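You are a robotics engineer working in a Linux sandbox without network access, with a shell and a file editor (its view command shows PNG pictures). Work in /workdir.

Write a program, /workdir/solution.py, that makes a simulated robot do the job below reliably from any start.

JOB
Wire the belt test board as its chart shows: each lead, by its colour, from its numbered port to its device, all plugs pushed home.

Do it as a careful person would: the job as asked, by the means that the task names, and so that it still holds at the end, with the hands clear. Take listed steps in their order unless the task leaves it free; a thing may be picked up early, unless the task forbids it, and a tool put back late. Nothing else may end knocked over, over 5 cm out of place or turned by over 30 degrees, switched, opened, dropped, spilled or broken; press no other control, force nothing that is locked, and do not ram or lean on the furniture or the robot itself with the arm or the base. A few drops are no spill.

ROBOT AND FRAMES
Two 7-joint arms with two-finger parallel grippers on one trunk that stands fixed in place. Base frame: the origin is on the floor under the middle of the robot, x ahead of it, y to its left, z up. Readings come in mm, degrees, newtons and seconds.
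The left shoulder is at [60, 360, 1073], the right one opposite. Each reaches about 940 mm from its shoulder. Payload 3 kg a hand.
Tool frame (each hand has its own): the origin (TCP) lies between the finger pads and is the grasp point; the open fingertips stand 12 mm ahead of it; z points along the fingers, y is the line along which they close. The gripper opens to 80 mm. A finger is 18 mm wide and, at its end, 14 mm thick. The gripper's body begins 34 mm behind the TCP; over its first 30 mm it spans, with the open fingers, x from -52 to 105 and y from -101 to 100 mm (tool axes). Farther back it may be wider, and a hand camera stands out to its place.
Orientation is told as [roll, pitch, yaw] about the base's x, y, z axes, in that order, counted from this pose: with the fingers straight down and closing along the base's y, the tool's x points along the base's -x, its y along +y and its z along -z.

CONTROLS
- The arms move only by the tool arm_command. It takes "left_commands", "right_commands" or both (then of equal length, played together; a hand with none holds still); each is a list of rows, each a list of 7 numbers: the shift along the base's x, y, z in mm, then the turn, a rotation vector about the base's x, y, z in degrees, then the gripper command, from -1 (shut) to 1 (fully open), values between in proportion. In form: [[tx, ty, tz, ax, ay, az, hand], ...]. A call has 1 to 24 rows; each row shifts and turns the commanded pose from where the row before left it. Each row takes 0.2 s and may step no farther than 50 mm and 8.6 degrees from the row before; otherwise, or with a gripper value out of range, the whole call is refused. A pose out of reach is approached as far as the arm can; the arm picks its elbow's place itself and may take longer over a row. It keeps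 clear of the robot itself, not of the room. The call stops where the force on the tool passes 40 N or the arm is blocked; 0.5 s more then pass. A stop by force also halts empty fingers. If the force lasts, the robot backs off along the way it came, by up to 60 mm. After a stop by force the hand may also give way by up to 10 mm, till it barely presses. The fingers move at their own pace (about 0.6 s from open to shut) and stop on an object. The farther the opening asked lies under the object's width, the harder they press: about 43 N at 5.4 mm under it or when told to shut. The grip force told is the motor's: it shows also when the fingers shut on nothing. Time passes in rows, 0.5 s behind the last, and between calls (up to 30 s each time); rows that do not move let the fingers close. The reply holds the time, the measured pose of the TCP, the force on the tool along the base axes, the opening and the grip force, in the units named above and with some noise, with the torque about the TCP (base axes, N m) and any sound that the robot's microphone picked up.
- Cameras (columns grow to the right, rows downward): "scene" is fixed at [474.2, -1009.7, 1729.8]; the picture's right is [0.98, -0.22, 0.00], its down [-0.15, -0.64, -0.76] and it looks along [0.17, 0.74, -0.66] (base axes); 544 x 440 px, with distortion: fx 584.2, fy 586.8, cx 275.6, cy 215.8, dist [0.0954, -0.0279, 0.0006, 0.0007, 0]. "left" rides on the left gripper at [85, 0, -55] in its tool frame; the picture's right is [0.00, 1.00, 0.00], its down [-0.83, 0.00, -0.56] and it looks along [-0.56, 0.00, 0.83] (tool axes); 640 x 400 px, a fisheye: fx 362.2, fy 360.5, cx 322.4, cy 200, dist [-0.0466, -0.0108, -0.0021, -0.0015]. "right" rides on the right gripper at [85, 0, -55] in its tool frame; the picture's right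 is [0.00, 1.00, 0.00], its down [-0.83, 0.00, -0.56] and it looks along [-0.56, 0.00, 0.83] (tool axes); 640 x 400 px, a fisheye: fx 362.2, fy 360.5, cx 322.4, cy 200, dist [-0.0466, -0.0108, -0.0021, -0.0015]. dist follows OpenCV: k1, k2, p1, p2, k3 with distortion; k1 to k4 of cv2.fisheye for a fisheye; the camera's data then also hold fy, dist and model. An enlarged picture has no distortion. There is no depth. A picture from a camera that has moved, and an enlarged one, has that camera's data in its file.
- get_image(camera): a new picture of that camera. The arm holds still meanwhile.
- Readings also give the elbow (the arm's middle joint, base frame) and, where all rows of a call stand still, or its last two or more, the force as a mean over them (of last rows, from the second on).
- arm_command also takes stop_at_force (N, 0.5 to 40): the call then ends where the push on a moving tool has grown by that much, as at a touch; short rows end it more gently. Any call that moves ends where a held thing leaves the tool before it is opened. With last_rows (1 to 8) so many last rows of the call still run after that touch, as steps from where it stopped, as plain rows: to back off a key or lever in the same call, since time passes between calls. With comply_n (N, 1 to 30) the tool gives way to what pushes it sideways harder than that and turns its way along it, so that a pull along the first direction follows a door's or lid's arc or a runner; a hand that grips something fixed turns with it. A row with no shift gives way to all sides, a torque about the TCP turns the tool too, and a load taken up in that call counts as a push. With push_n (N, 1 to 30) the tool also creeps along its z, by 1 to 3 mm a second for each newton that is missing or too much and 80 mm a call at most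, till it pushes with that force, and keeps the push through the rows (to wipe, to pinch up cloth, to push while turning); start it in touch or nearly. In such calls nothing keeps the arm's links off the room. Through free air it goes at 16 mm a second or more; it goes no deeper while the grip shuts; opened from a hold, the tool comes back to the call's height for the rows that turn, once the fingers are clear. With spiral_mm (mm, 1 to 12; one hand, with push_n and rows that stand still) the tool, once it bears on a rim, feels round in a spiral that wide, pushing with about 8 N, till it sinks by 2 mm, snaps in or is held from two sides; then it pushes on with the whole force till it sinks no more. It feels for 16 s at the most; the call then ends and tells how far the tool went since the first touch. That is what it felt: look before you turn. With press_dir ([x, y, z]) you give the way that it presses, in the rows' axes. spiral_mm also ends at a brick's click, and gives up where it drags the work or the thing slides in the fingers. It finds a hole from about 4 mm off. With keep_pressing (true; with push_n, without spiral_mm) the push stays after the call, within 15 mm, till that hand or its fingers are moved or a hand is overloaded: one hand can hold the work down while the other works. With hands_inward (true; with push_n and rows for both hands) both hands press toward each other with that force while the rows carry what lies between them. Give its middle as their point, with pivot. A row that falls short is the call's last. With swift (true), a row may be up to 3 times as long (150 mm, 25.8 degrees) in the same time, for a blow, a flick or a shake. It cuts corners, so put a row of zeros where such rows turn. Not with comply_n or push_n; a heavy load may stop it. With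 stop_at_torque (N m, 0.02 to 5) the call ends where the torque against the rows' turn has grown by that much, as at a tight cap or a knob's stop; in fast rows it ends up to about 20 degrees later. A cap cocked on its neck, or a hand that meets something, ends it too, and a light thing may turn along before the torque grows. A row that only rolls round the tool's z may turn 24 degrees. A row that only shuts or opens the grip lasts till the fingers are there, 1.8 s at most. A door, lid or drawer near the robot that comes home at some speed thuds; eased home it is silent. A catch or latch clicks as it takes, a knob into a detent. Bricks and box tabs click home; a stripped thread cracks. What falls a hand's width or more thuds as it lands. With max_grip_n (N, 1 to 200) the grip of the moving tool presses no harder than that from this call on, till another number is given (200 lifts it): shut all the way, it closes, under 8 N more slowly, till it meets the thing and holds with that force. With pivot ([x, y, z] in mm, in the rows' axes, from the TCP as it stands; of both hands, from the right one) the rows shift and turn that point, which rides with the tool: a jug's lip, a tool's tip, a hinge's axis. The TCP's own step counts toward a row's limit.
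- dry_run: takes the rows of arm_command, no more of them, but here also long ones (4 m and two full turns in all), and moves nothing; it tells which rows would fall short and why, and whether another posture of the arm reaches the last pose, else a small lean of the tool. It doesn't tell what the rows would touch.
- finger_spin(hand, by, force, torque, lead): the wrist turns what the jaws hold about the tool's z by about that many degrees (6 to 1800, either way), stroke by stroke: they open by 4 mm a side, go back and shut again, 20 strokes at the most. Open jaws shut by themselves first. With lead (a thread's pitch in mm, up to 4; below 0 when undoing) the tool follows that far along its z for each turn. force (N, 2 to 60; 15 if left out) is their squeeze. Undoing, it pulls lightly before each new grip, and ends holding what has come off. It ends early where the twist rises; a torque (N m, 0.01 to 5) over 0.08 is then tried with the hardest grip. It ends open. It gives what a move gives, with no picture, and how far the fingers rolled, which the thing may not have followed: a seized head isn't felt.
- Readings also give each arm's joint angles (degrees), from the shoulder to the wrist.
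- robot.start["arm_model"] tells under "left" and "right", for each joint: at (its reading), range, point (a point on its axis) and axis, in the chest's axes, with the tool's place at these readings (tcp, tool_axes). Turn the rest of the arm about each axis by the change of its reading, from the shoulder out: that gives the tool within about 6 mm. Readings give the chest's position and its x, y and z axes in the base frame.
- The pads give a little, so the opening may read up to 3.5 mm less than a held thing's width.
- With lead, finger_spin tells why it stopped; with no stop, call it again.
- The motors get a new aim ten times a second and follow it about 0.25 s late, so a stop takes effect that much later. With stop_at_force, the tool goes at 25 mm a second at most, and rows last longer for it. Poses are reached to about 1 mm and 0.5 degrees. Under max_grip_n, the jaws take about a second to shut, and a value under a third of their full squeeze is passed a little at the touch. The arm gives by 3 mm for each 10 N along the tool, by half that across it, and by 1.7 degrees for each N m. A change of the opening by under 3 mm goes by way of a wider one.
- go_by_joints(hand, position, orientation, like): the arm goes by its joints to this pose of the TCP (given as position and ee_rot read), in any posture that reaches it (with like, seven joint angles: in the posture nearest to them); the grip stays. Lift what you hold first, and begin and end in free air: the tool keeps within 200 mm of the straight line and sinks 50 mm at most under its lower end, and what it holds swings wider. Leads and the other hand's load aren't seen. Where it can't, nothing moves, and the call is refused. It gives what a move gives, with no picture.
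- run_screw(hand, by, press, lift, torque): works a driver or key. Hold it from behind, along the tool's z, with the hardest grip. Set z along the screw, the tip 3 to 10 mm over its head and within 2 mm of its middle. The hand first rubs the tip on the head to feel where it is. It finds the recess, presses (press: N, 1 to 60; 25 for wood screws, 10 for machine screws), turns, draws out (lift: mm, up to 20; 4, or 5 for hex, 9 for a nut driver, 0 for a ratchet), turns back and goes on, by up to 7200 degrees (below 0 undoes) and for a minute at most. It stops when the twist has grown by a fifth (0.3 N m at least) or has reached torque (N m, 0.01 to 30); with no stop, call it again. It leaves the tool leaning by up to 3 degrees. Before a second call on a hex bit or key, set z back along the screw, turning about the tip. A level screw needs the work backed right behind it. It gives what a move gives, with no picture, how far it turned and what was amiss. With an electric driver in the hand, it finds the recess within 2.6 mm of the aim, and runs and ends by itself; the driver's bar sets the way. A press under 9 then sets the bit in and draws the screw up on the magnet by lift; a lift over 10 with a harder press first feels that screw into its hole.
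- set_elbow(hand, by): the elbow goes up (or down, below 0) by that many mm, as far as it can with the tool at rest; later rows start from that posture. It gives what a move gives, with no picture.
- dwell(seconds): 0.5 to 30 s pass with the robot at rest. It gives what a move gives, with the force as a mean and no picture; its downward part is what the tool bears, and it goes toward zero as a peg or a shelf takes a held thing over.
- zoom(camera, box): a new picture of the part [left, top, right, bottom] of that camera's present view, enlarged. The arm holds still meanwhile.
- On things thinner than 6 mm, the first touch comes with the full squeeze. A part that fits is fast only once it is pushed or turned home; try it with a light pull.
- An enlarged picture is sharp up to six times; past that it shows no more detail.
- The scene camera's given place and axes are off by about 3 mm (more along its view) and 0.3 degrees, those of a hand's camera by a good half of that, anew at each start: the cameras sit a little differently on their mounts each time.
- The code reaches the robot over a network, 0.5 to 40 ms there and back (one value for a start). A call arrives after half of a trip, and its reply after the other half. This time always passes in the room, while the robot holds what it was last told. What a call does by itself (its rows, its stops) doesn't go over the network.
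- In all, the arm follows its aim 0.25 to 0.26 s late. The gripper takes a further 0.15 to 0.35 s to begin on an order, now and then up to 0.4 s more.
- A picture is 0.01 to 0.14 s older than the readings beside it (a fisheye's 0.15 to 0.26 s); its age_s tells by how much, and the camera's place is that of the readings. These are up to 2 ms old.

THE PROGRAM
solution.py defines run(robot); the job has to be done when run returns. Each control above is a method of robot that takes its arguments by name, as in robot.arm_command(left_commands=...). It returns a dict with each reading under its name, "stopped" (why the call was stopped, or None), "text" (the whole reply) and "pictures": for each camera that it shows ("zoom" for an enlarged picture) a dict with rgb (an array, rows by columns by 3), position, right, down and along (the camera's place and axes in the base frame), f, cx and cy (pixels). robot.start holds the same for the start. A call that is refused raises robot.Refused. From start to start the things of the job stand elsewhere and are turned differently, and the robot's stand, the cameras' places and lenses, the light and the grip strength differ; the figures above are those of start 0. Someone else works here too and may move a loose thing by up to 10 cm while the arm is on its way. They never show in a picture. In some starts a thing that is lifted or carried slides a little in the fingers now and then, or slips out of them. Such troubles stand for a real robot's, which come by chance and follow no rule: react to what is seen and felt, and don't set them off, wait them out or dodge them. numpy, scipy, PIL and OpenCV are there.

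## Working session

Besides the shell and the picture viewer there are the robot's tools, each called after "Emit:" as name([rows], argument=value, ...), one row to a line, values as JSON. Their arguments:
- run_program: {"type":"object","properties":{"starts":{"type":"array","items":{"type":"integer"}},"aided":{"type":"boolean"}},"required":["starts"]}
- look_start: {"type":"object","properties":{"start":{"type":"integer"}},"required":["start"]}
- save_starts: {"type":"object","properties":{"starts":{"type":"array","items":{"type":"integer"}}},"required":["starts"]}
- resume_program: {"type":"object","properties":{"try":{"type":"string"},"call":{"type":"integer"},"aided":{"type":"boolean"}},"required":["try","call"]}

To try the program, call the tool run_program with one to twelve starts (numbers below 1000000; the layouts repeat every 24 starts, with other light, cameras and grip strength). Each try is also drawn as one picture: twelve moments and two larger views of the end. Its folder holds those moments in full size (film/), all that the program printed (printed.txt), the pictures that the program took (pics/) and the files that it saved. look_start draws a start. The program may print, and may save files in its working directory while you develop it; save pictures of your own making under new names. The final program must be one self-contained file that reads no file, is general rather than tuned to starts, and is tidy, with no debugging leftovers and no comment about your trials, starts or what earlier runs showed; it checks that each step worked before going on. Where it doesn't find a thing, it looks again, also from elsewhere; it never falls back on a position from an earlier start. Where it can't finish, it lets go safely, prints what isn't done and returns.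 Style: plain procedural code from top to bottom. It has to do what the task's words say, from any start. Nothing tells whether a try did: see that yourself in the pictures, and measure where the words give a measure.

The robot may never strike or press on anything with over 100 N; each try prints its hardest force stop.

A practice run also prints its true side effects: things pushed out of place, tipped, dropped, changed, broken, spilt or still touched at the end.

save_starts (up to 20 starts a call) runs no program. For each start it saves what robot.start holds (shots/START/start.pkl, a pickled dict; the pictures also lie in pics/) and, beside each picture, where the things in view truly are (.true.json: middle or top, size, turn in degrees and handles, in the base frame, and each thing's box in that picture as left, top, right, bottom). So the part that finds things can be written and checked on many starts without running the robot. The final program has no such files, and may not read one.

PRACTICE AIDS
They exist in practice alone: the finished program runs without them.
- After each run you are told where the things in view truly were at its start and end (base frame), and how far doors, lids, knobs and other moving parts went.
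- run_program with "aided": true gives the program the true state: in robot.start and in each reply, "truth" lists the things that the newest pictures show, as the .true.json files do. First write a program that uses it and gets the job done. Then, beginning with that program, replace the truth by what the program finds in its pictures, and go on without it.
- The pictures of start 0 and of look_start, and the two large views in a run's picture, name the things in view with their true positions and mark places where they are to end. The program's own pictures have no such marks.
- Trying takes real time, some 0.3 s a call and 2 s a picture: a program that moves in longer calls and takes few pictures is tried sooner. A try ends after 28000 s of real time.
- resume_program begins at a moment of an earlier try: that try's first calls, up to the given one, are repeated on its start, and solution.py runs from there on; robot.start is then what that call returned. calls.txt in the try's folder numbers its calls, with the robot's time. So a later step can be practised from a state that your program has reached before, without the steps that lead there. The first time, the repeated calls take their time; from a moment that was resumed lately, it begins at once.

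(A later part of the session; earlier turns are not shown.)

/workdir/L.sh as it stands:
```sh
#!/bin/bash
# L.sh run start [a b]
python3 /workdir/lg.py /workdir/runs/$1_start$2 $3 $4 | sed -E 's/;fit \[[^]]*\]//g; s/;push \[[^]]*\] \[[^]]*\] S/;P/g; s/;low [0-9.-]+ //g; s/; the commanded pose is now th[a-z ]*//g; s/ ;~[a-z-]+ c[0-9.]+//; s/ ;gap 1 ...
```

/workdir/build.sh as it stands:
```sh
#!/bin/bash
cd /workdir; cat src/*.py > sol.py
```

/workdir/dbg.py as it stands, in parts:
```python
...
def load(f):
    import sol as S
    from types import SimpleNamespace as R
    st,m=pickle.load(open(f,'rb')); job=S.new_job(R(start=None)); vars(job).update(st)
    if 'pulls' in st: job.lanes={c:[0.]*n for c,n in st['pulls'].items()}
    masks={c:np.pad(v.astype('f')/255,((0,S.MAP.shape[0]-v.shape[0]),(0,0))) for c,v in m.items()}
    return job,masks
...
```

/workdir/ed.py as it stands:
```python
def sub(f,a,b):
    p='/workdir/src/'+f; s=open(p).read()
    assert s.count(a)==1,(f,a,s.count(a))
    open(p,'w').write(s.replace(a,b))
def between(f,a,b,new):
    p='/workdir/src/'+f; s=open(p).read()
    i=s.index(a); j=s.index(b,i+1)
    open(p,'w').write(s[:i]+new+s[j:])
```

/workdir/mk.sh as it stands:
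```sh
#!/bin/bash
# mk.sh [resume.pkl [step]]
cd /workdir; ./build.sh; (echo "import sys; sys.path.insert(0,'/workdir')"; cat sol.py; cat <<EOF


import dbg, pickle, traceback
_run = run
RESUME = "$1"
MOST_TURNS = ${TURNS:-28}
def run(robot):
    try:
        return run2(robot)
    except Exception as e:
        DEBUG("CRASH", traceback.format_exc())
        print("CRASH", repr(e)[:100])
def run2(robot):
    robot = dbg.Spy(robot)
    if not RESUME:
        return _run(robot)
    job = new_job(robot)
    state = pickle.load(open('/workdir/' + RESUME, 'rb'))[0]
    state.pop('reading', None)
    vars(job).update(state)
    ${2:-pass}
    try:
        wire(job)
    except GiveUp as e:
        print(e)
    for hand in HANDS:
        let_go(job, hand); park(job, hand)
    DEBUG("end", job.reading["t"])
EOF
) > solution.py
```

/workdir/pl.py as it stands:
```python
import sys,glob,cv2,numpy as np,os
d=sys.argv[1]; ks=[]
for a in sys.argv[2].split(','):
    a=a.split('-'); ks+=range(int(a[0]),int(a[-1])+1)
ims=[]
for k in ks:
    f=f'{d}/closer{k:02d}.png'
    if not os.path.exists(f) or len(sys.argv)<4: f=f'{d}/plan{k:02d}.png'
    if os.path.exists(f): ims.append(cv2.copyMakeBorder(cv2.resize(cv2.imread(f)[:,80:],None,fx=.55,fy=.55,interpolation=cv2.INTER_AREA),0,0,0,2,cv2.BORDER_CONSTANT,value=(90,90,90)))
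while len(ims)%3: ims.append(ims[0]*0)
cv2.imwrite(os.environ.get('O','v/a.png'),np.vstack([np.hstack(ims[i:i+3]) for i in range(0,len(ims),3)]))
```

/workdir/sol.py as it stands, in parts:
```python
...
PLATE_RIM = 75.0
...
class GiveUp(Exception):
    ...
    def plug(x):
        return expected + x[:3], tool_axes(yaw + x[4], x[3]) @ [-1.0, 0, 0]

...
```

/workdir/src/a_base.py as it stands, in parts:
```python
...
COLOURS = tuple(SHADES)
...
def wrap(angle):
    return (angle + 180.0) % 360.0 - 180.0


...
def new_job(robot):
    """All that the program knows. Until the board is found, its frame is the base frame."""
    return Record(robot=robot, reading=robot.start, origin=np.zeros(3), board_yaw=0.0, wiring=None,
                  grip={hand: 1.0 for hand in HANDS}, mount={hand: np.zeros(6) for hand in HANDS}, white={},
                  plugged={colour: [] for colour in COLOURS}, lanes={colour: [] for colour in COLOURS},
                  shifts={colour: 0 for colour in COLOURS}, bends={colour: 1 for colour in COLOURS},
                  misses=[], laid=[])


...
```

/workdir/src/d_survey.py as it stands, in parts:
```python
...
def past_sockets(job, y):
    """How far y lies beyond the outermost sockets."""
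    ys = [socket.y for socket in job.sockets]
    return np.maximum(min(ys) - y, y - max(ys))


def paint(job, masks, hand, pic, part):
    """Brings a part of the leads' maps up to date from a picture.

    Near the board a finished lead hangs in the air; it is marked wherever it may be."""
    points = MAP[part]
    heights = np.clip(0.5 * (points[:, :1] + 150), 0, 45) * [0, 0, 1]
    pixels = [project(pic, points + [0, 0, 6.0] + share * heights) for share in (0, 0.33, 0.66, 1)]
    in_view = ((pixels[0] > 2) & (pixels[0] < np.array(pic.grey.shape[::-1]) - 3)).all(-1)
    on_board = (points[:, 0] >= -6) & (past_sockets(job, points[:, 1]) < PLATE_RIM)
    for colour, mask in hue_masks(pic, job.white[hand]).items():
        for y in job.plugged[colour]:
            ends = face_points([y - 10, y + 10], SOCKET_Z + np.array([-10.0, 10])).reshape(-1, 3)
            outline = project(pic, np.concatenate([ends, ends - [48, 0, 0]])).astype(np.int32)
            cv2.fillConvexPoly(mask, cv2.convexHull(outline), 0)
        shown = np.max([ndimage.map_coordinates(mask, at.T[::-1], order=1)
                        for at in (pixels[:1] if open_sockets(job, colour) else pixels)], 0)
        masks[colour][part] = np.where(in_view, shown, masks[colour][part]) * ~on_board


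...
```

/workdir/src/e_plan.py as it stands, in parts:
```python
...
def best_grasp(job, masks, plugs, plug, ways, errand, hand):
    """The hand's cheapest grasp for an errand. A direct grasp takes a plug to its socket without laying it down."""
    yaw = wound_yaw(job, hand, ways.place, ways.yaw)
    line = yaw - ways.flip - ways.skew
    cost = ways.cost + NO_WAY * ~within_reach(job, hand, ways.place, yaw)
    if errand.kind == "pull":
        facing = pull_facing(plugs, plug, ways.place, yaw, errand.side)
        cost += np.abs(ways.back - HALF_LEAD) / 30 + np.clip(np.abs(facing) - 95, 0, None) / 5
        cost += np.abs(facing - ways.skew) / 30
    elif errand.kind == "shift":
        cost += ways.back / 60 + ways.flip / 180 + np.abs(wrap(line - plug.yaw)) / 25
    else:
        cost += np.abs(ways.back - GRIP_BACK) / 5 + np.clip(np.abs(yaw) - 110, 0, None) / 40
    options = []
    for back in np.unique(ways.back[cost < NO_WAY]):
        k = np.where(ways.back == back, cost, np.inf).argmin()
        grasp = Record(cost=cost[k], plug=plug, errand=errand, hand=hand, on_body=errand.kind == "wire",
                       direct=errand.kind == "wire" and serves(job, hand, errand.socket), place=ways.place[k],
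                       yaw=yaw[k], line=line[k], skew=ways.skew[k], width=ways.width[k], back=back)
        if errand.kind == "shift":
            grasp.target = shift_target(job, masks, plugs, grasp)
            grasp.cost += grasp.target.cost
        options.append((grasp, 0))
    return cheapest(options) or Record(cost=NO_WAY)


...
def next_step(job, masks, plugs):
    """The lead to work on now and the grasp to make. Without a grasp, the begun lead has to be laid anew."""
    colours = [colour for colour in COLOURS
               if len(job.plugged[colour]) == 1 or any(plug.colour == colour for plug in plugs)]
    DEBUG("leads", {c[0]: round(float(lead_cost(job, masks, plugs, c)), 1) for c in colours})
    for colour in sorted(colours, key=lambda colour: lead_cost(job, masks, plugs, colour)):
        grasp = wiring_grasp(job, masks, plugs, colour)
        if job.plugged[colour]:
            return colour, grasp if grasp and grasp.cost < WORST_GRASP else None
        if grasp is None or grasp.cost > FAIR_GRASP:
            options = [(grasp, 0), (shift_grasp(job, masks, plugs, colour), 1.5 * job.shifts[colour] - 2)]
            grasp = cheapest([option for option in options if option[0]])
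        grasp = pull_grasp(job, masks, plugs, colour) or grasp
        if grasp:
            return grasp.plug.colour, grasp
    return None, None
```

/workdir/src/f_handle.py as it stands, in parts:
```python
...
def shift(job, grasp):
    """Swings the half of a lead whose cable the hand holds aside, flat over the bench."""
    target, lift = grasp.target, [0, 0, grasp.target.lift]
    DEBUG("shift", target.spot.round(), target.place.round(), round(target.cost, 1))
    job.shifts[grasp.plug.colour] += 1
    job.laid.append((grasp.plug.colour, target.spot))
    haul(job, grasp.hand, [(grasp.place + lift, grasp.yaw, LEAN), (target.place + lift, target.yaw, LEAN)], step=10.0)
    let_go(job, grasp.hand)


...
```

View /workdir/v/a.png

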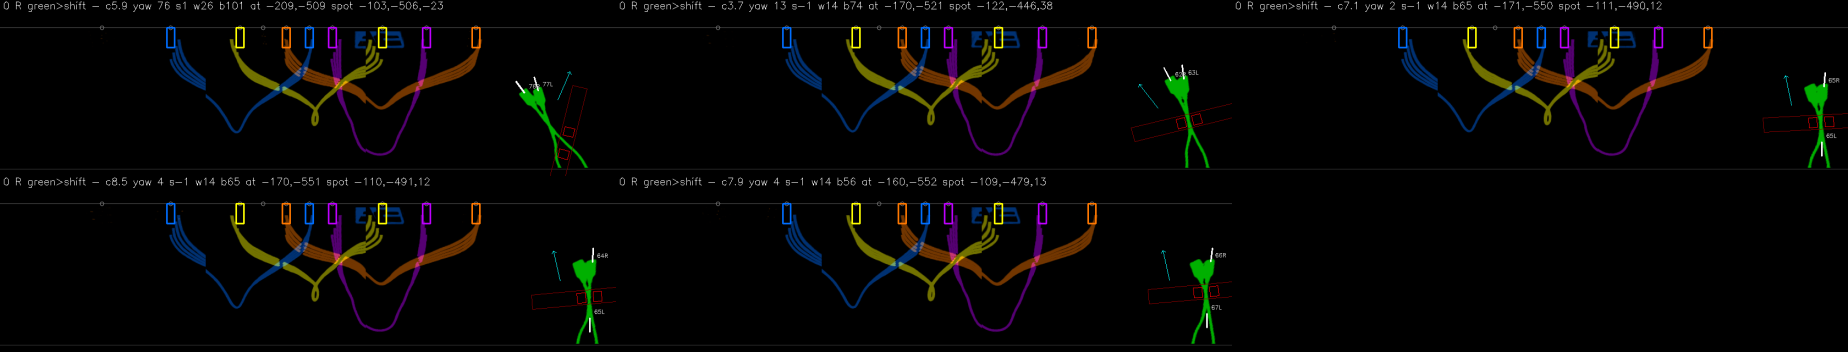

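```bash
cd /workdir && cat > /tmp/e1.py <<'EOF'
from ed import *
sub('a_base.py','shifts={colour: 0 for colour in COLOURS}','shifts={colour: [] for colour in COLOURS}')
sub('e_plan.py','''        cost += ways.back / 60 + ways.flip / 180 + np.abs(wrap(line - plug.yaw)) / 25
''','''        cost += ways.back / 60 + ways.flip / 180 + np.abs(wrap(line - plug.yaw)) / 25
        cost += sum(3.0 * (np.abs(ways.back - back) < 22) for back in job.shifts[plug.colour])
''')
sub('e_plan.py','1.5 * job.shifts[colour] - 2','len(job.shifts[colour]) - 2')
sub('f_handle.py','job.shifts[grasp.plug.colour] += 1','job.shifts[grasp.plug.colour].append(grasp.back)')
EOF
PYTHONPATH=. python3 /tmp/e1.py && ./build.sh && grep -E "^plan (2[3-9]|30) " runs/026_start45/log.txt | cut -c1-200; sed -n 1,12p runs/026_start45/calls.txt; python3 - <<'EOF'
import pickle
st,m=pickle.load(open('/workdir/runs/026_start45/plan26.pkl','rb'))
print({k:(v if k not in('sockets','reading','misses') else '..') for k,v in st.items()})
EOF
```

```text
plan 23 t=974 real 1898 n531 R blue>210 relay c0.3 yaw -76 s1 w29 b8 at -161,-382
plan 24 t=1013 real 1960 n552 L blue>210 direct c0.0 yaw 93 s-1 w23 b8 at -158,186
plan 25 t=1057 real 2031 n582 R green>shift - c1.5 yaw 28 s1 w14 b65 at -179,-480
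plan 26 t=1086 real 2075 n601 R green>shift - c1.5 yaw 12 s-1 w14 b65 at -159,-519
plan 27 t=1116 real 2121 n621 R green>shift - c1.4 yaw 25 s-1 w14 b56 at -165,-467
plan 28 t=1147 real 2174 n643 R green>shift - c1.1 yaw 33 s1 w14 b47 at -189,-420
plan 29 t=1177 real 2226 n662 R green>42 direct c2.1 yaw -3 s-1 w57 b8 at -113,-538
plan 30 t=1192 real 2255 n671 R green>42 direct c1.7 yaw 165 s1 w28 b8 at -200,-552
1 1.9 s arm_command
2 4.3 s arm_command
3 4.3 s get_image
4 7.2 s arm_command
5 7.2 s get_image
6 9.5 s arm_command
7 9.6 s get_image
8 11.9 s arm_command
9 11.9 s get_image
10 15.3 s arm_command
11 15.3 s get_image
12 18.0 s arm_command
{'reading': '..', 'origin': array([7.84034176e+02, 4.04740496e-01, 7.40283778e+02]), 'board_yaw': np.float64(0.09233582342390202), 'wiring': {'orange': [np.float64(-0.0), np.float64(-344.9563418168378)], 'yellow': [np.float64(84.0), np.float64(-174.90994928447176)], 'green': [np.float64(42.0), np.float64(335.0471943776788)], 'blue': [np.float64(-42.0), np.float64(210.03738526597138)], 'purple': [np.float64(-84.0), np.float64(-254.89792290248513)]}, 'grip': {'left': -0.345, 'right': -0.35}, 'mount': {'left': array([0.32450443, 1.07482758, 2.90626607, 0.35368413, 0.13185763,
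       0.04913809]), 'right': array([-0.72829778,  1.43757373, -0.2017386 ,  0.13067399, -0.028648  ,
        0.03141947])}, 'white': {'left': array([1.1186441, 0.9762712, 0.9050847], dtype=float32), 'right': array([1.0410448 , 0.98507464, 0.9738806 ], dtype=float32)}, 'plugged': {'orange': [np.float64(-0.0), np.float64(-344.9563418168378)], 'yellow': [np.float64(84.0), np.float64(-174.90994928447176)], 'green': [], 'blue': [np.float64(-42.0), np.float64(210.03738526597138)], 'purple': [np.float64(-254.89792290248513), np.float64(-84.0)]}, 'pulls': {'orange': 0, 'yellow': 0, 'green': 1, 'blue': 1, 'purple': 0}, 'bends': {'orange': 1, 'yellow': 1, 'green': 1, 'blue': -1, 'purple': 1}, 'misses': '..', 'laid': [('purple', array([-155.       ,   85.1020771,   14.       ])), ('purple', array([-155.       ,   45.1020771,   14.       ])), ('orange', array([-155.,  340.,   14.])), ('orange', array([-155.,  380.,   14.])), ('orange', array([-136., -192.,   14.])), ('yellow', array([-155.,  414.,   14.])), ('yellow', array([-155.,  414.,   14.])), ('yellow', array([-160.,  176.,   14.])), ('blue', array([-155., -382.,   14.])), ('blue', array([-155., -342.,   14.])), ('blue', array([-155., -382.,   14.])), ('blue', array([-160.,  208.,   14.])), ('green', array([ -96.53692138, -501.27491395,   14.        ]))], 'sockets': '..'}
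```

```bash
cd /workdir && TURNS=14 ./mk.sh runs/026_start45/plan26.pkl
```

```text
(no output)
```

Emit:
resume_program(try="026_start45", call=601)

```text
start 45: the program ran to its end; ended at 1693 s after 314 calls; force stops 2, the hardest at 40 N; side effects: none; picture: runs/027_start45/film.png
truly, at the start (base frame, mm): yellow lead middle [736.0, 263.0, 743.0]; yellow plug middle [685.0, 131.0, 747.0], turned -14.0 degrees; yellow plug middle [731.0, 119.0, 747.0], turned 166.0 degrees; green lead middle [703.0, -260.0, 743.0]; green plug middle [702.0, -116.0, 747.0], turned 170.0 degrees; green plug middle [749.0, -124.0, 747.0], turned -9.0 degrees; orange lead middle [584.0, 378.0, 743.0]; orange plug middle [573.0, 235.0, 747.0], turned 6.0 degrees; orange plug middle [621.0, 240.0, 747.0], turned -175.0 degrees; blue lead middle [665.0, -336.0, 744.0]; blue plug middle [677.0, -193.0, 747.0], turned -15.0 degrees; blue plug middle [724.0, -206.0, 747.0], turned -14.0 degrees; purple lead middle [643.0, 92.0, 743.0]; purple plug middle [652.0, -52.0, 747.0], turned 14.0 degrees; purple plug middle [699.0, -41.0, 747.0], turned -167.0 degrees
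truly, at the end (base frame, mm): yellow lead middle [679.0, -74.0, 776.0]; yellow plug middle [770.0, 84.0, 792.0], turned -90.0 degrees; yellow plug middle [770.0, -175.0, 792.0], turned 92.0 degrees; green lead middle [667.0, 187.0, 776.0]; green plug middle [770.0, 42.0, 792.0], turned -90.0 degrees; green plug middle [770.0, 335.0, 792.0], turned -91.0 degrees; orange lead middle [679.0, -172.0, 772.0]; orange plug middle [770.0, 0.0, 792.0], turned -93.0 degrees; orange plug middle [770.0, -345.0, 791.0], turned -104.0 degrees; blue lead middle [658.0, 83.0, 778.0]; blue plug middle [770.0, -42.0, 792.0], turned -84.0 degrees; blue plug middle [770.0, 210.0, 792.0], turned -92.0 degrees; purple lead middle [638.0, -165.0, 764.0]; purple plug middle [770.0, -255.0, 792.0], turned 114.0 degrees; purple plug middle [770.0, -84.0, 792.0], turned -95.0 degrees
end 1692.8 turns 8
```

```bash
cd /workdir && W=220 ./L.sh 027 45; python3 pl.py runs/027_start45 1-8
```

```text
 ;seated blue 210 0.0 true  0.0 ;inspect blue 210 true ;seated blue -42 0.0 true  0.0 ;inspect blue -42 true ;seated purple -84 0.0 true  0.0 ;inspect purple -84 true ;seated yellow -175 0.0 true  0.0 ;inspect yellow -17
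1 t=1164 R yellow>-175 c0.0 yaw 76 s-1 w23 at -177,134 P
2 t=1210 R purple>-84 c0.3 yaw 74 s-1 w29 at -160,40 ;unwind right [ 20. 7. -14. 122. 2. 54. 5.] [ 8. 6. 0. 122. -3. 53. -43.] P
3 t=1255 R green>42 c0.4 yaw 86 s-1 w28 at -135,-494 ;unwind right [ 21. 7. -14. 122. 3. 54. 5.] [ 10. 6. -3. 123. -2. 53. -51.] ;tow -348 0.9 False P
4 t=1320 R green>335 relay c0.4 yaw -53 s1 w28 at -143,-277 >-160,224,75
5 t=1361 L green>335 c0.0 yaw 84 s-1 w23 at -157,219 P
6 t=1404 R blue>-42 c0.0 yaw 109 s1 w23 at -144,-539 ;unwind right [-24. 8. 32. 121. -5. 55. 11.] [ -1. 6. 9. 123. -5. 52. -66.] ;tow -382 4.0 False P
7 t=1471 R blue>210 relay c0.3 yaw -76 s1 w29 at -161,-373 >-172,144,75
8 t=1508 L blue>210 c0.4 yaw 78 s-1 w28 at -170,136 P  1.0 ;inspect green 335 -1.0 true  1.0 ;inspect blue 210 -0.4 true  1.0 ;inspect yellow 84 -0.42 true  1.0 ;inspect green 42 -0.24 true  1.0 ;inspect orange 0 0.21 tr
```

View /workdir/v/a.png

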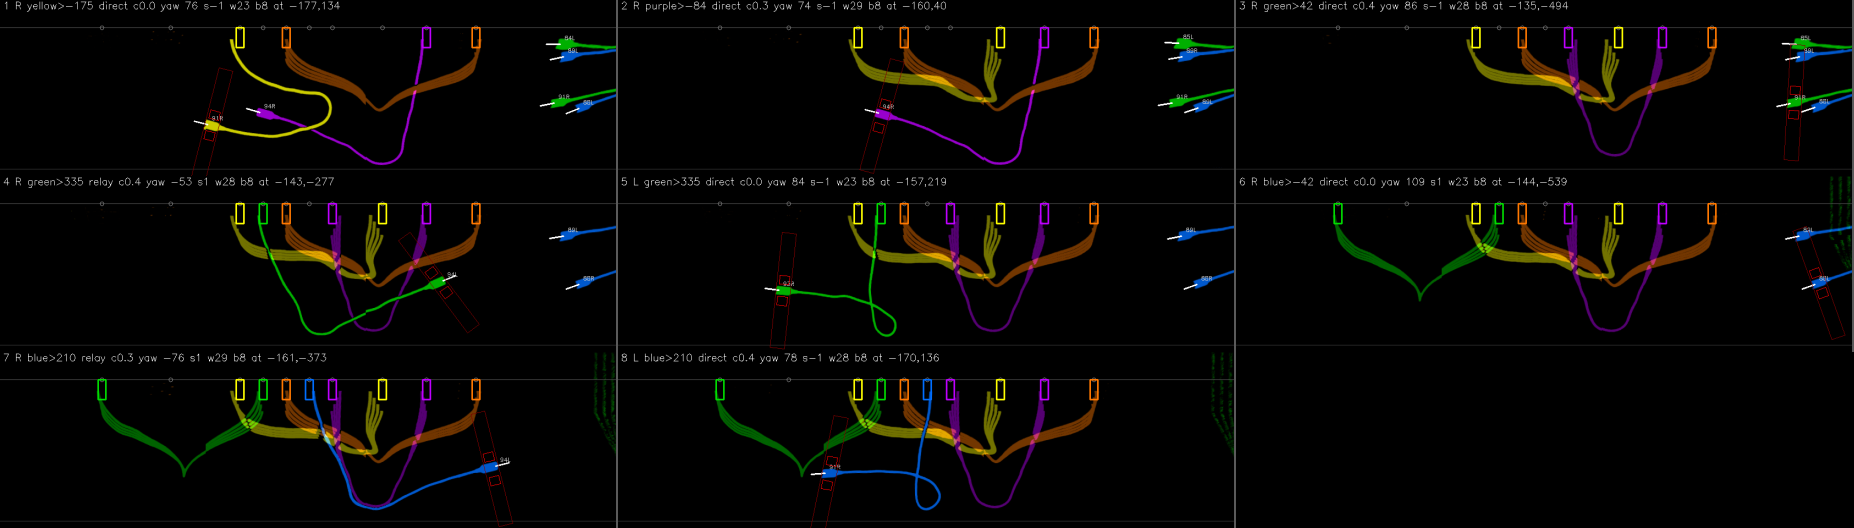

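```bash
cd /workdir && cat > /tmp/e1.py <<'EOF'
from ed import *
sub('d_survey.py','''    heights = np.clip(0.5 * (points[:, :1] + 150), 0, 45) * [0, 0, 1]
''','''    by_board = past_sockets(job, points[:, 1]) < PLATE_RIM
    heights = np.outer(by_board * np.clip(0.5 * (points[:, 0] + 150), 0, 45), [0, 0, 1])
''')
sub('d_survey.py','''    on_board = (points[:, 0] >= -6) & (past_sockets(job, points[:, 1]) < PLATE_RIM)
''','''    on_board = by_board & (points[:, 0] >= -6)
''')
EOF
PYTHONPATH=. python3 /tmp/e1.py && TURNS=50 ./mk.sh && python3 -c "import ast;ast.parse(open('solution.py').read())" && cp -r src src_v6
```

```text
(no output)
```

Emit:
run_program(starts=[69,55,71,59,54,65,84,52,62,63,64,66])

```text
start 69: the program ran to its end; ended at 1066 s after 580 calls; force stops 0; side effects: none; picture: runs/028_start69/film.png
truly, at the start (base frame, mm): yellow lead middle [736.0, 263.0, 743.0]; yellow plug middle [685.0, 131.0, 747.0], turned -14.0 degrees; yellow plug middle [731.0, 119.0, 747.0], turned 166.0 degrees; green lead middle [703.0, -260.0, 743.0]; green plug middle [702.0, -116.0, 747.0], turned 170.0 degrees; green plug middle [749.0, -124.0, 747.0], turned -9.0 degrees; orange lead middle [584.0, 378.0, 743.0]; orange plug middle [573.0, 235.0, 747.0], turned 6.0 degrees; orange plug middle [621.0, 240.0, 747.0], turned -175.0 degrees; blue lead middle [665.0, -336.0, 744.0]; blue plug middle [677.0, -193.0, 747.0], turned -15.0 degrees; blue plug middle [724.0, -206.0, 747.0], turned -14.0 degrees; purple lead middle [643.0, 92.0, 743.0]; purple plug middle [652.0, -52.0, 747.0], turned 14.0 degrees; purple plug middle [699.0, -41.0, 747.0], turned -167.0 degrees
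truly, at the end (base frame, mm): yellow lead middle [673.0, -45.0, 774.0]; yellow plug middle [770.0, 84.0, 792.0], turned -96.0 degrees; yellow plug middle [770.0, -175.0, 792.0], turned 91.0 degrees; green lead middle [674.0, 188.0, 775.0]; green plug middle [770.0, 42.0, 792.0], turned 90.0 degrees; green plug middle [770.0, 335.0, 792.0], turned -90.0 degrees; orange lead middle [678.0, -173.0, 774.0]; orange plug middle [770.0, 0.0, 792.0], turned 98.0 degrees; orange plug middle [770.0, -345.0, 792.0], turned -138.0 degrees; blue lead middle [677.0, 84.0, 783.0]; blue plug middle [770.0, 210.0, 792.0], turned 92.0 degrees; blue plug middle [770.0, -42.0, 792.0], turned -89.0 degrees; purple lead middle [638.0, -168.0, 764.0]; purple plug middle [770.0, -255.0, 792.0], turned -94.0 degrees; purple plug middle [770.0, -84.0, 792.0], turned 91.0 degrees
All leads are wired as the chart shows, and all plugs were seen to be home.
end 1065.6 turns 22

start 55: the program ran to its end; ended at 855 s after 483 calls; force stops 0; side effects: none; picture: runs/028_start55/film.png
truly, at the start (base frame, mm): yellow lead middle [684.0, 291.0, 743.0]; yellow plug middle [692.0, 148.0, 748.0], turned 53.0 degrees; yellow plug middle [738.0, 158.0, 747.0], turned -168.0 degrees; green lead middle [631.0, -405.0, 743.0]; green plug middle [586.0, -282.0, 747.0], turned -3.0 degrees; green plug middle [635.0, -251.0, 747.0], turned 8.0 degrees; orange lead middle [642.0, 183.0, 743.0]; orange plug middle [683.0, 70.0, 747.0], turned 2.0 degrees; orange plug middle [731.0, 72.0, 747.0], turned -178.0 degrees; blue lead middle [663.0, -418.0, 746.0]; blue plug middle [688.0, -278.0, 748.0], turned 166.0 degrees; blue plug middle [731.0, -292.0, 747.0], turned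 -19.0 degrees; purple lead middle [582.0, -15.0, 743.0]; purple plug middle [614.0, -155.0, 747.0], turned 23.0 degrees; purple plug middle [658.0, -136.0, 747.0], turned -158.0 degrees
truly, at the end (base frame, mm): yellow lead middle [688.0, -102.0, 781.0]; yellow plug middle [770.0, 34.0, 792.0], turned 94.0 degrees; yellow plug middle [770.0, -225.0, 792.0], turned 92.0 degrees; green lead middle [675.0, 130.0, 777.0]; green plug middle [770.0, 285.0, 792.0], turned 91.0 degrees; green plug middle [770.0, -8.0, 792.0], turned -90.0 degrees; orange lead middle [684.0, -227.0, 769.0]; orange plug middle [770.0, -50.0, 792.0], turned -130.0 degrees; orange plug middle [770.0, -395.0, 792.0], turned -91.0 degrees; blue lead middle [676.0, 38.0, 785.0]; blue plug middle [770.0, -92.0, 792.0], turned 90.0 degrees; blue plug middle [770.0, 160.0, 792.0], turned -90.0 degrees; purple lead middle [640.0, -217.0, 760.0]; purple plug middle [770.0, -305.0, 792.0], turned -92.0 degrees; purple plug middle [770.0, -134.0, 792.0], turned 104.0 degrees
All leads are wired as the chart shows, and all plugs were seen to be home.
end 855.0 turns 16

start 71: the program ran to its end; ended at 1024 s after 547 calls; force stops 0; side effects: none; picture: runs/028_start71/film.png
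truly, at the start (base frame, mm): yellow lead middle [741.0, 315.0, 743.0]; yellow plug middle [678.0, 188.0, 747.0], turned -20.0 degrees; yellow plug middle [722.0, 172.0, 747.0], turned 159.0 degrees; green lead middle [561.0, -430.0, 743.0]; green plug middle [572.0, -287.0, 747.0], turned 161.0 degrees; green plug middle [619.0, -299.0, 747.0], turned -14.0 degrees; orange lead middle [612.0, 359.0, 743.0]; orange plug middle [589.0, 218.0, 747.0], turned 1.0 degrees; orange plug middle [636.0, 218.0, 747.0], turned 180.0 degrees; blue lead middle [664.0, -415.0, 743.0]; blue plug middle [670.0, -272.0, 747.0], turned 168.0 degrees; blue plug middle [717.0, -282.0, 747.0], turned 167.0 degrees; purple lead middle [669.0, 74.0, 743.0]; purple plug middle [664.0, -66.0, 747.0], turned 0.0 degrees; purple plug middle [711.0, -66.0, 747.0], turned 180.0 degrees
truly, at the end (base frame, mm): yellow lead middle [678.0, -118.0, 781.0]; yellow plug middle [770.0, 34.0, 792.0], turned -93.0 degrees; yellow plug middle [770.0, -225.0, 792.0], turned -68.0 degrees; green lead middle [674.0, 134.0, 782.0]; green plug middle [770.0, 285.0, 792.0], turned 91.0 degrees; green plug middle [770.0, -8.0, 792.0], turned -90.0 degrees; orange lead middle [674.0, -224.0, 787.0]; orange plug middle [770.0, -50.0, 792.0], turned 93.0 degrees; orange plug middle [770.0, -395.0, 792.0], turned -90.0 degrees; blue lead middle [681.0, 37.0, 783.0]; blue plug middle [770.0, 160.0, 791.0], turned 93.0 degrees; blue plug middle [770.0, -92.0, 792.0], turned 84.0 degrees; purple lead middle [638.0, -227.0, 766.0]; purple plug middle [770.0, -305.0, 792.0], turned 92.0 degrees; purple plug middle [770.0, -134.0, 792.0], turned 91.0 degrees
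All leads are wired as the chart shows, and all plugs were seen to be home.
end 1023.5 turns 20

start 59: the program ran to its end; ended at 1062 s after 583 calls; force stops 0; side effects: none; picture: runs/028_start59/film.png
truly, at the start (base frame, mm): yellow lead middle [756.0, 345.0, 743.0]; yellow plug middle [696.0, 218.0, 747.0], turned -22.0 degrees; yellow plug middle [741.0, 200.0, 747.0], turned 158.0 degrees; green lead middle [628.0, -450.0, 743.0]; green plug middle [582.0, -314.0, 747.0], turned 32.0 degrees; green plug middle [629.0, -307.0, 747.0], turned 10.0 degrees; orange lead middle [627.0, 277.0, 743.0]; orange plug middle [575.0, 144.0, 747.0], turned -11.0 degrees; orange plug middle [621.0, 134.0, 747.0], turned 168.0 degrees; blue lead middle [744.0, -366.0, 743.0]; blue plug middle [701.0, -231.0, 747.0], turned -170.0 degrees; blue plug middle [748.0, -222.0, 747.0], turned -170.0 degrees; purple lead middle [705.0, 62.0, 743.0]; purple plug middle [639.0, -66.0, 747.0], turned -17.0 degrees; purple plug middle [685.0, -80.0, 747.0], turned 162.0 degrees
truly, at the end (base frame, mm): yellow lead middle [681.0, -114.0, 781.0]; yellow plug middle [770.0, 34.0, 792.0], turned -101.0 degrees; yellow plug middle [770.0, -225.0, 791.0], turned 98.0 degrees; green lead middle [665.0, 138.0, 776.0]; green plug middle [770.0, -8.0, 792.0], turned -82.0 degrees; green plug middle [770.0, 285.0, 792.0], turned -89.0 degrees; orange lead middle [682.0, -223.0, 775.0]; orange plug middle [770.0, -50.0, 792.0], turned 91.0 degrees; orange plug middle [770.0, -395.0, 791.0], turned 96.0 degrees; blue lead middle [650.0, 39.0, 778.0]; blue plug middle [770.0, -92.0, 792.0], turned -93.0 degrees; blue plug middle [770.0, 160.0, 792.0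], turned -90.0 degrees; purple lead middle [639.0, -217.0, 762.0]; purple plug middle [770.0, -305.0, 792.0], turned -90.0 degrees; purple plug middle [770.0, -134.0, 792.0], turned 93.0 degrees
All leads are wired as the chart shows, and all plugs were seen to be home.
end 1061.6 turns 21

start 54: the program ran to its end; ended at 1272 s after 642 calls; force stops 1, the hardest at 40 N; side effects: none; picture: runs/028_start54/film.png
truly, at the start (base frame, mm): yellow lead middle [727.0, 328.0, 743.0]; yellow plug middle [688.0, 190.0, 747.0], turned -6.0 degrees; yellow plug middle [735.0, 184.0, 747.0], turned 173.0 degrees; green lead middle [621.0, -427.0, 743.0]; green plug middle [592.0, -287.0, 747.0], turned 26.0 degrees; green plug middle [640.0, -285.0, 747.0], turned 3.0 degrees; orange lead middle [596.0, 301.0, 743.0]; orange plug middle [577.0, 159.0, 747.0], turned 3.0 degrees; orange plug middle [625.0, 161.0, 747.0], turned -178.0 degrees; blue lead middle [742.0, -420.0, 743.0]; blue plug middle [684.0, -291.0, 747.0], turned -163.0 degrees; blue plug middle [729.0, -276.0, 747.0], turned -163.0 degrees; purple lead middle [672.0, 35.0, 743.0]; purple plug middle [678.0, -108.0, 747.0], turned 12.0 degrees; purple plug middle [724.0, -98.0, 747.0], turned -169.0 degrees
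truly, at the end (base frame, mm): yellow lead middle [670.0, -96.0, 775.0]; yellow plug middle [770.0, 34.0, 792.0], turned -93.0 degrees; yellow plug middle [770.0, -225.0, 792.0], turned 92.0 degrees; green lead middle [665.0, 139.0, 776.0]; green plug middle [770.0, -8.0, 792.0], turned -82.0 degrees; green plug middle [770.0, 285.0, 792.0], turned -90.0 degrees; orange lead middle [674.0, -221.0, 786.0]; orange plug middle [770.0, -50.0, 792.0], turned 91.0 degrees; orange plug middle [770.0, -395.0, 792.0], turned -90.0 degrees; blue lead middle [653.0, 35.0, 779.0]; blue plug middle [770.0, -92.0, 792.0], turned -90.0 degrees; blue plug middle [770.0, 160.0, 792.0], turned -89.0 degrees; purple lead middle [638.0, -220.0, 763.0]; purple plug middle [770.0, -305.0, 792.0], turned 92.0 degrees; purple plug middle [770.0, -134.0, 792.0], turned 91.0 degrees
All leads are wired as the chart shows, and all plugs were seen to be home.
end 1272.3 turns 25

start 65: the program ran to its end; ended at 1008 s after 574 calls; force stops 0; side effects: none; picture: runs/028_start65/film.png
truly, at the start (base frame, mm): yellow lead middle [762.0, 388.0, 743.0]; yellow plug middle [699.0, 272.0, 747.0], turned -34.0 degrees; yellow plug middle [738.0, 244.0, 747.0], turned 145.0 degrees; green lead middle [610.0, -329.0, 743.0]; green plug middle [568.0, -192.0, 747.0], turned 31.0 degrees; green plug middle [616.0, -186.0, 747.0], turned 8.0 degrees; orange lead middle [686.0, 241.0, 743.0]; orange plug middle [697.0, 150.0, 747.0], turned -33.0 degrees; orange plug middle [737.0, 123.0, 747.0], turned 146.0 degrees; blue lead middle [740.0, -364.0, 743.0]; blue plug middle [677.0, -239.0, 747.0], turned -157.0 degrees; blue plug middle [721.0, -220.0, 747.0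], turned -158.0 degrees; purple lead middle [611.0, 67.0, 743.0]; purple plug middle [573.0, -71.0, 747.0], turned -5.0 degrees; purple plug middle [620.0, -76.0, 747.0], turned 174.0 degrees
truly, at the end (base frame, mm): yellow lead middle [652.0, -53.0, 768.0]; yellow plug middle [770.0, -175.0, 792.0], turned -92.0 degrees; yellow plug middle [770.0, 84.0, 792.0], turned 92.0 degrees; green lead middle [658.0, 185.0, 777.0]; green plug middle [770.0, 42.0, 792.0], turned -89.0 degrees; green plug middle [770.0, 335.0, 792.0], turned -89.0 degrees; orange lead middle [734.0, -196.0, 786.0]; orange plug middle [770.0, -1.0, 792.0], turned 99.0 degrees; orange plug middle [770.0, -345.0, 792.0], turned 91.0 degrees; blue lead middle [678.0, 87.0, 783.0]; blue plug middle [770.0, 210.0, 792.0], turned 92.0 degrees; blue plug middle [770.0, -42.0, 792.0], turned -95.0 degrees; purple lead middle [638.0, -166.0, 764.0]; purple plug middle [770.0, -255.0, 792.0], turned -91.0 degrees; purple plug middle [770.0, -84.0, 792.0], turned 93.0 degrees
All leads are wired as the chart shows, and all plugs were seen to be home.
end 1008.4 turns 21

start 84: the program ran to its end; ended at 981 s after 543 calls; force stops 0; side effects: none; picture: runs/028_start84/film.png
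truly, at the start (base frame, mm): yellow lead middle [759.0, 291.0, 774.0]; yellow plug middle [698.0, 176.0, 747.0], turned 164.0 degrees; yellow plug middle [736.0, 158.0, 747.0], turned 159.0 degrees; green lead middle [564.0, -344.0, 743.0]; green plug middle [577.0, -201.0, 747.0], turned 122.0 degrees; green plug middle [623.0, -214.0, 747.0], turned -14.0 degrees; orange lead middle [665.0, 402.0, 743.0]; orange plug middle [603.0, 273.0, 747.0], turned -15.0 degrees; orange plug middle [649.0, 260.0, 747.0], turned 163.0 degrees; blue lead middle [748.0, -394.0, 743.0]; blue plug middle [686.0, -267.0, 747.0], turned -160.0 degrees; blue plug middle [731.0, -250.0, 747.0], turned -161.0 degrees; purple lead middle [673.0, 90.0, 743.0]; purple plug middle [694.0, -51.0, 747.0], turned 17.0 degrees; purple plug middle [740.0, -37.0, 747.0], turned -164.0 degrees
truly, at the end (base frame, mm): yellow lead middle [675.0, -47.0, 775.0]; yellow plug middle [770.0, 84.0, 792.0], turned 91.0 degrees; yellow plug middle [770.0, -175.0, 792.0], turned 90.0 degrees; green lead middle [667.0, 188.0, 775.0]; green plug middle [770.0, 42.0, 792.0], turned 98.0 degrees; green plug middle [770.0, 335.0, 792.0], turned -91.0 degrees; orange lead middle [680.0, -172.0, 774.0]; orange plug middle [770.0, 0.0, 792.0], turned 92.0 degrees; orange plug middle [770.0, -345.0, 792.0], turned -92.0 degrees; blue lead middle [662.0, 83.0, 779.0]; blue plug middle [770.0, -42.0, 792.0], turned -90.0 degrees; blue plug middle [770.0, 210.0, 792.0], turned 92.0 degrees; purple lead middle [639.0, -165.0, 762.0]; purple plug middle [770.0, -255.0, 792.0], turned 91.0 degrees; purple plug middle [770.0, -84.0, 792.0], turned 92.0 degrees
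All leads are wired as the chart shows, and all plugs were seen to be home.
end 981.1 turns 19

start 52: the program ran to its end; ended at 1141 s after 614 calls; force stops 0; side effects: none; picture: runs/028_start52/film.png
truly, at the start (base frame, mm): yellow lead middle [751.0, 321.0, 743.0]; yellow plug middle [691.0, 206.0, 747.0], turned -37.0 degrees; yellow plug middle [729.0, 177.0, 747.0], turned 142.0 degrees; green lead middle [633.0, -388.0, 744.0]; green plug middle [576.0, -253.0, 747.0], turned 15.0 degrees; green plug middle [618.0, -248.0, 747.0], turned 15.0 degrees; orange lead middle [620.0, 319.0, 743.0]; orange plug middle [573.0, 184.0, 747.0], turned -9.0 degrees; orange plug middle [620.0, 176.0, 747.0], turned 170.0 degrees; blue lead middle [685.0, -391.0, 744.0]; blue plug middle [673.0, -250.0, 747.0], turned 175.0 degrees; blue plug middle [721.0, -251.0, 747.0], turned 175.0 degrees; purple lead middle [644.0, 82.0, 743.0]; purple plug middle [649.0, -53.0, 747.0], turned 18.0 degrees; purple plug middle [695.0, -39.0, 747.0], turned -163.0 degrees
truly, at the end (base frame, mm): yellow lead middle [683.0, -61.0, 781.0]; yellow plug middle [770.0, 84.0, 792.0], turned 100.0 degrees; yellow plug middle [770.0, -175.0, 792.0], turned 111.0 degrees; green lead middle [662.0, 187.0, 773.0]; green plug middle [770.0, 42.0, 792.0], turned -90.0 degrees; green plug middle [770.0, 335.0, 792.0], turned -89.0 degrees; orange lead middle [673.0, -172.0, 787.0]; orange plug middle [770.0, 0.0, 792.0], turned 96.0 degrees; orange plug middle [770.0, -345.0, 792.0], turned -89.0 degrees; blue lead middle [663.0, 84.0, 777.0]; blue plug middle [770.0, -42.0, 792.0], turned 89.0 degrees; blue plug middle [770.0, 210.0, 792.0], turned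 -90.0 degrees; purple lead middle [642.0, -171.0, 764.0]; purple plug middle [770.0, -255.0, 792.0], turned 157.0 degrees; purple plug middle [770.0, -84.0, 792.0], turned 91.0 degrees
All leads are wired as the chart shows, and all plugs were seen to be home.
end 1140.9 turns 24

start 62: the program ran to its end; ended at 930 s after 531 calls; force stops 0; side effects: none; picture: runs/028_start62/film.png
truly, at the start (base frame, mm): yellow lead middle [695.0, 239.0, 743.0]; yellow plug middle [680.0, 97.0, 747.0], turned 4.0 degrees; yellow plug middle [727.0, 99.0, 747.0], turned -177.0 degrees; green lead middle [656.0, -368.0, 743.0]; green plug middle [588.0, -242.0, 747.0], turned 27.0 degrees; green plug middle [633.0, -226.0, 747.0], turned 20.0 degrees; orange lead middle [612.0, 380.0, 743.0]; orange plug middle [585.0, 239.0, 747.0], turned 0.0 degrees; orange plug middle [633.0, 238.0, 747.0], turned 178.0 degrees; blue lead middle [757.0, -398.0, 744.0]; blue plug middle [697.0, -277.0, 747.0], turned -151.0 degrees; blue plug middle [739.0, -254.0, 747.0], turned -152.0 degrees; purple lead middle [594.0, 93.0, 743.0]; purple plug middle [606.0, -50.0, 747.0], turned 15.0 degrees; purple plug middle [652.0, -38.0, 747.0], turned -166.0 degrees
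truly, at the end (base frame, mm): yellow lead middle [670.0, -47.0, 777.0]; yellow plug middle [770.0, 84.0, 792.0], turned -93.0 degrees; yellow plug middle [770.0, -175.0, 792.0], turned 92.0 degrees; green lead middle [667.0, 189.0, 775.0]; green plug middle [770.0, 42.0, 792.0], turned 84.0 degrees; green plug middle [770.0, 335.0, 792.0], turned -90.0 degrees; orange lead middle [680.0, -172.0, 775.0]; orange plug middle [770.0, 0.0, 792.0], turned -91.0 degrees; orange plug middle [770.0, -345.0, 792.0], turned 92.0 degrees; blue lead middle [656.0, 82.0, 778.0]; blue plug middle [770.0, -42.0, 792.0], turned -91.0 degrees; blue plug middle [770.0, 210.0, 792.0], turned -89.0 degrees; purple lead middle [638.0, -167.0, 764.0]; purple plug middle [770.0, -255.0, 792.0], turned -98.0 degrees; purple plug middle [770.0, -84.0, 792.0], turned 91.0 degrees
All leads are wired as the chart shows, and all plugs were seen to be home.
end 929.8 turns 18

start 63: the program ran to its end; ended at 909 s after 509 calls; force stops 0; side effects: none; picture: runs/028_start63/film.png
truly, at the start (base frame, mm): yellow lead middle [745.0, 247.0, 745.0]; yellow plug middle [700.0, 117.0, 747.0], turned -17.0 degrees; yellow plug middle [745.0, 103.0, 747.0], turned 162.0 degrees; green lead middle [567.0, -320.0, 743.0]; green plug middle [572.0, -177.0, 747.0], turned -8.0 degrees; green plug middle [619.0, -186.0, 747.0], turned -11.0 degrees; orange lead middle [690.0, 424.0, 743.0]; orange plug middle [651.0, 286.0, 747.0], turned -5.0 degrees; orange plug middle [698.0, 281.0, 747.0], turned 173.0 degrees; blue lead middle [716.0, -356.0, 743.0]; blue plug middle [676.0, -219.0, 747.0], turned -173.0 degrees; blue plug middle [723.0, -213.0, 747.0], turned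 -174.0 degrees; purple lead middle [557.0, 29.0, 742.0]; purple plug middle [605.0, -107.0, 747.0], turned -151.0 degrees; purple plug middle [647.0, -83.0, 747.0], turned -151.0 degrees
truly, at the end (base frame, mm): yellow lead middle [690.0, -44.0, 776.0]; yellow plug middle [770.0, 84.0, 792.0], turned -94.0 degrees; yellow plug middle [770.0, -175.0, 792.0], turned 90.0 degrees; green lead middle [720.0, 179.0, 775.0]; green plug middle [770.0, 335.0, 792.0], turned 91.0 degrees; green plug middle [770.0, 42.0, 792.0], turned -90.0 degrees; orange lead middle [680.0, -174.0, 775.0]; orange plug middle [770.0, 0.0, 792.0], turned -99.0 degrees; orange plug middle [770.0, -345.0, 792.0], turned 93.0 degrees; blue lead middle [654.0, 79.0, 773.0]; blue plug middle [770.0, 210.0, 792.0], turned 90.0 degrees; blue plug middle [770.0, -42.0, 792.0], turned 90.0 degrees; purple lead middle [638.0, -165.0, 764.0]; purple plug middle [770.0, -255.0, 792.0], turned -87.0 degrees; purple plug middle [770.0, -84.0, 792.0], turned 90.0 degrees
All leads are wired as the chart shows, and all plugs were seen to be home.
end 909.3 turns 18

start 64: the program ran to its end; ended at 946 s after 507 calls; force stops 0; side effects: none; picture: runs/028_start64/film.png
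truly, at the start (base frame, mm): yellow lead middle [649.0, 294.0, 743.0]; yellow plug middle [677.0, 154.0, 747.0], turned -162.0 degrees; yellow plug middle [722.0, 171.0, 747.0], turned -160.0 degrees; green lead middle [551.0, -386.0, 742.0]; green plug middle [576.0, -245.0, 747.0], turned -20.0 degrees; green plug middle [621.0, -261.0, 747.0], turned -20.0 degrees; orange lead middle [542.0, 328.0, 741.0]; orange plug middle [597.0, 195.0, 748.0], turned -150.0 degrees; orange plug middle [635.0, 220.0, 747.0], turned -151.0 degrees; blue lead middle [740.0, -379.0, 743.0]; blue plug middle [685.0, -249.0, 747.0], turned -164.0 degrees; blue plug middle [731.0, -235.0, 747.0], turned -164.0 degrees; purple lead middle [656.0, 85.0, 743.0]; purple plug middle [693.0, -51.0, 747.0], turned 20.0 degrees; purple plug middle [738.0, -35.0, 747.0], turned -160.0 degrees
truly, at the end (base frame, mm): yellow lead middle [667.0, -95.0, 775.0]; yellow plug middle [770.0, 34.0, 792.0], turned -96.0 degrees; yellow plug middle [770.0, -225.0, 791.0], turned 123.0 degrees; green lead middle [682.0, 138.0, 778.0]; green plug middle [770.0, 285.0, 792.0], turned 91.0 degrees; green plug middle [770.0, -8.0, 792.0], turned -90.0 degrees; orange lead middle [671.0, -222.0, 772.0]; orange plug middle [770.0, -395.0, 792.0], turned -92.0 degrees; orange plug middle [770.0, -50.0, 792.0], turned 91.0 degrees; blue lead middle [667.0, 32.0, 773.0]; blue plug middle [770.0, -92.0, 791.0], turned 77.0 degrees; blue plug middle [770.0, 160.0, 792.0], turned -86.0 degrees; purple lead middle [639.0, -224.0, 762.0]; purple plug middle [770.0, -305.0, 792.0], turned -97.0 degrees; purple plug middle [770.0, -134.0, 792.0], turned 90.0 degrees
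All leads are wired as the chart shows, and all plugs were seen to be home.
end 945.7 turns 17

start 66: the program ran to its end; ended at 1343 s after 716 calls; force stops 0; side effects: none; picture: runs/028_start66/film.png
truly, at the start (base frame, mm): yellow lead middle [692.0, 475.0, 743.0]; yellow plug middle [674.0, 333.0, 747.0], turned 3.0 degrees; yellow plug middle [721.0, 335.0, 747.0], turned -178.0 degrees; green lead middle [692.0, -325.0, 744.0]; green plug middle [696.0, -182.0, 747.0], turned 169.0 degrees; green plug middle [743.0, -191.0, 747.0], turned 169.0 degrees; orange lead middle [620.0, 504.0, 743.0]; orange plug middle [582.0, 366.0, 747.0], turned -5.0 degrees; orange plug middle [629.0, 361.0, 747.0], turned 174.0 degrees; blue lead middle [684.0, -221.0, 743.0]; blue plug middle [679.0, -78.0, 747.0], turned 172.0 degrees; blue plug middle [727.0, -84.0, 747.0], turned 171.0 degrees; purple lead middle [676.0, 155.0, 743.0]; purple plug middle [575.0, 53.0, 747.0], turned -35.0 degrees; purple plug middle [614.0, 25.0, 747.0], turned 144.0 degrees
truly, at the end (base frame, mm): yellow lead middle [672.0, 55.0, 772.0]; yellow plug middle [770.0, 184.0, 792.0], turned 92.0 degrees; yellow plug middle [770.0, -75.0, 792.0], turned 92.0 degrees; green lead middle [655.0, 287.0, 770.0]; green plug middle [770.0, 435.0, 792.0], turned -89.0 degrees; green plug middle [770.0, 142.0, 792.0], turned 157.0 degrees; orange lead middle [683.0, -70.0, 775.0]; orange plug middle [770.0, 100.0, 792.0], turned -91.0 degrees; orange plug middle [770.0, -244.0, 792.0], turned -92.0 degrees; blue lead middle [668.0, 183.0, 772.0]; blue plug middle [770.0, 58.0, 792.0], turned 82.0 degrees; blue plug middle [770.0, 309.0, 792.0], turned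 -91.0 degrees; purple lead middle [655.0, -74.0, 767.0]; purple plug middle [770.0, 16.0, 792.0], turned -91.0 degrees; purple plug middle [770.0, -155.0, 792.0], turned -91.0 degrees
All leads are wired as the chart shows, and all plugs were seen to be home.
end 1343.0 turns 27
```

```bash
cd /workdir && for s in 69 55 71 59 54 65 84 52 62 63 64 66; do echo "== $s: $(grep -cE '^anew' runs/028_start$s/log.txt) anew, $(grep -cE '^shift' runs/028_start$s/log.txt) shift, $(grep -cE '^outside' runs/028_start$s/log.txt) outside, $(grep -cE '^again' runs/028_start$s/log.txt) again, $(grep -cE '^unwind' runs/028_start$s/log.txt) unwind"; grep -E '^(STOP|HARD|short|CRASH)' runs/028_start$s/log.txt | cut -c1-230; grep -v "^All\|^end" runs/028_start$s/printed.txt | head -3; done
```

```text
== 69: 2 anew, 1 shift, 1 outside, 0 again, 9 unwind
== 55: 0 anew, 1 shift, 1 outside, 0 again, 8 unwind
== 71: 1 anew, 0 shift, 1 outside, 0 again, 8 unwind
== 59: 1 anew, 3 shift, 1 outside, 0 again, 10 unwind
== 54: 4 anew, 2 shift, 4 outside, 0 again, 11 unwind
HARD n45 in row 11 (right hand): the force on the tool passed its limit at 40 N (
== 65: 2 anew, 2 shift, 0 outside, 0 again, 8 unwind
== 84: 1 anew, 1 shift, 1 outside, 0 again, 6 unwind
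== 52: 2 anew, 3 shift, 2 outside, 0 again, 10 unwind
== 62: 1 anew, 0 shift, 0 outside, 0 again, 7 unwind
== 63: 0 anew, 1 shift, 1 outside, 0 again, 7 unwind
== 64: 1 anew, 0 shift, 2 outside, 0 again, 6 unwind
== 66: 5 anew, 1 shift, 3 outside, 0 again, 9 unwind
```

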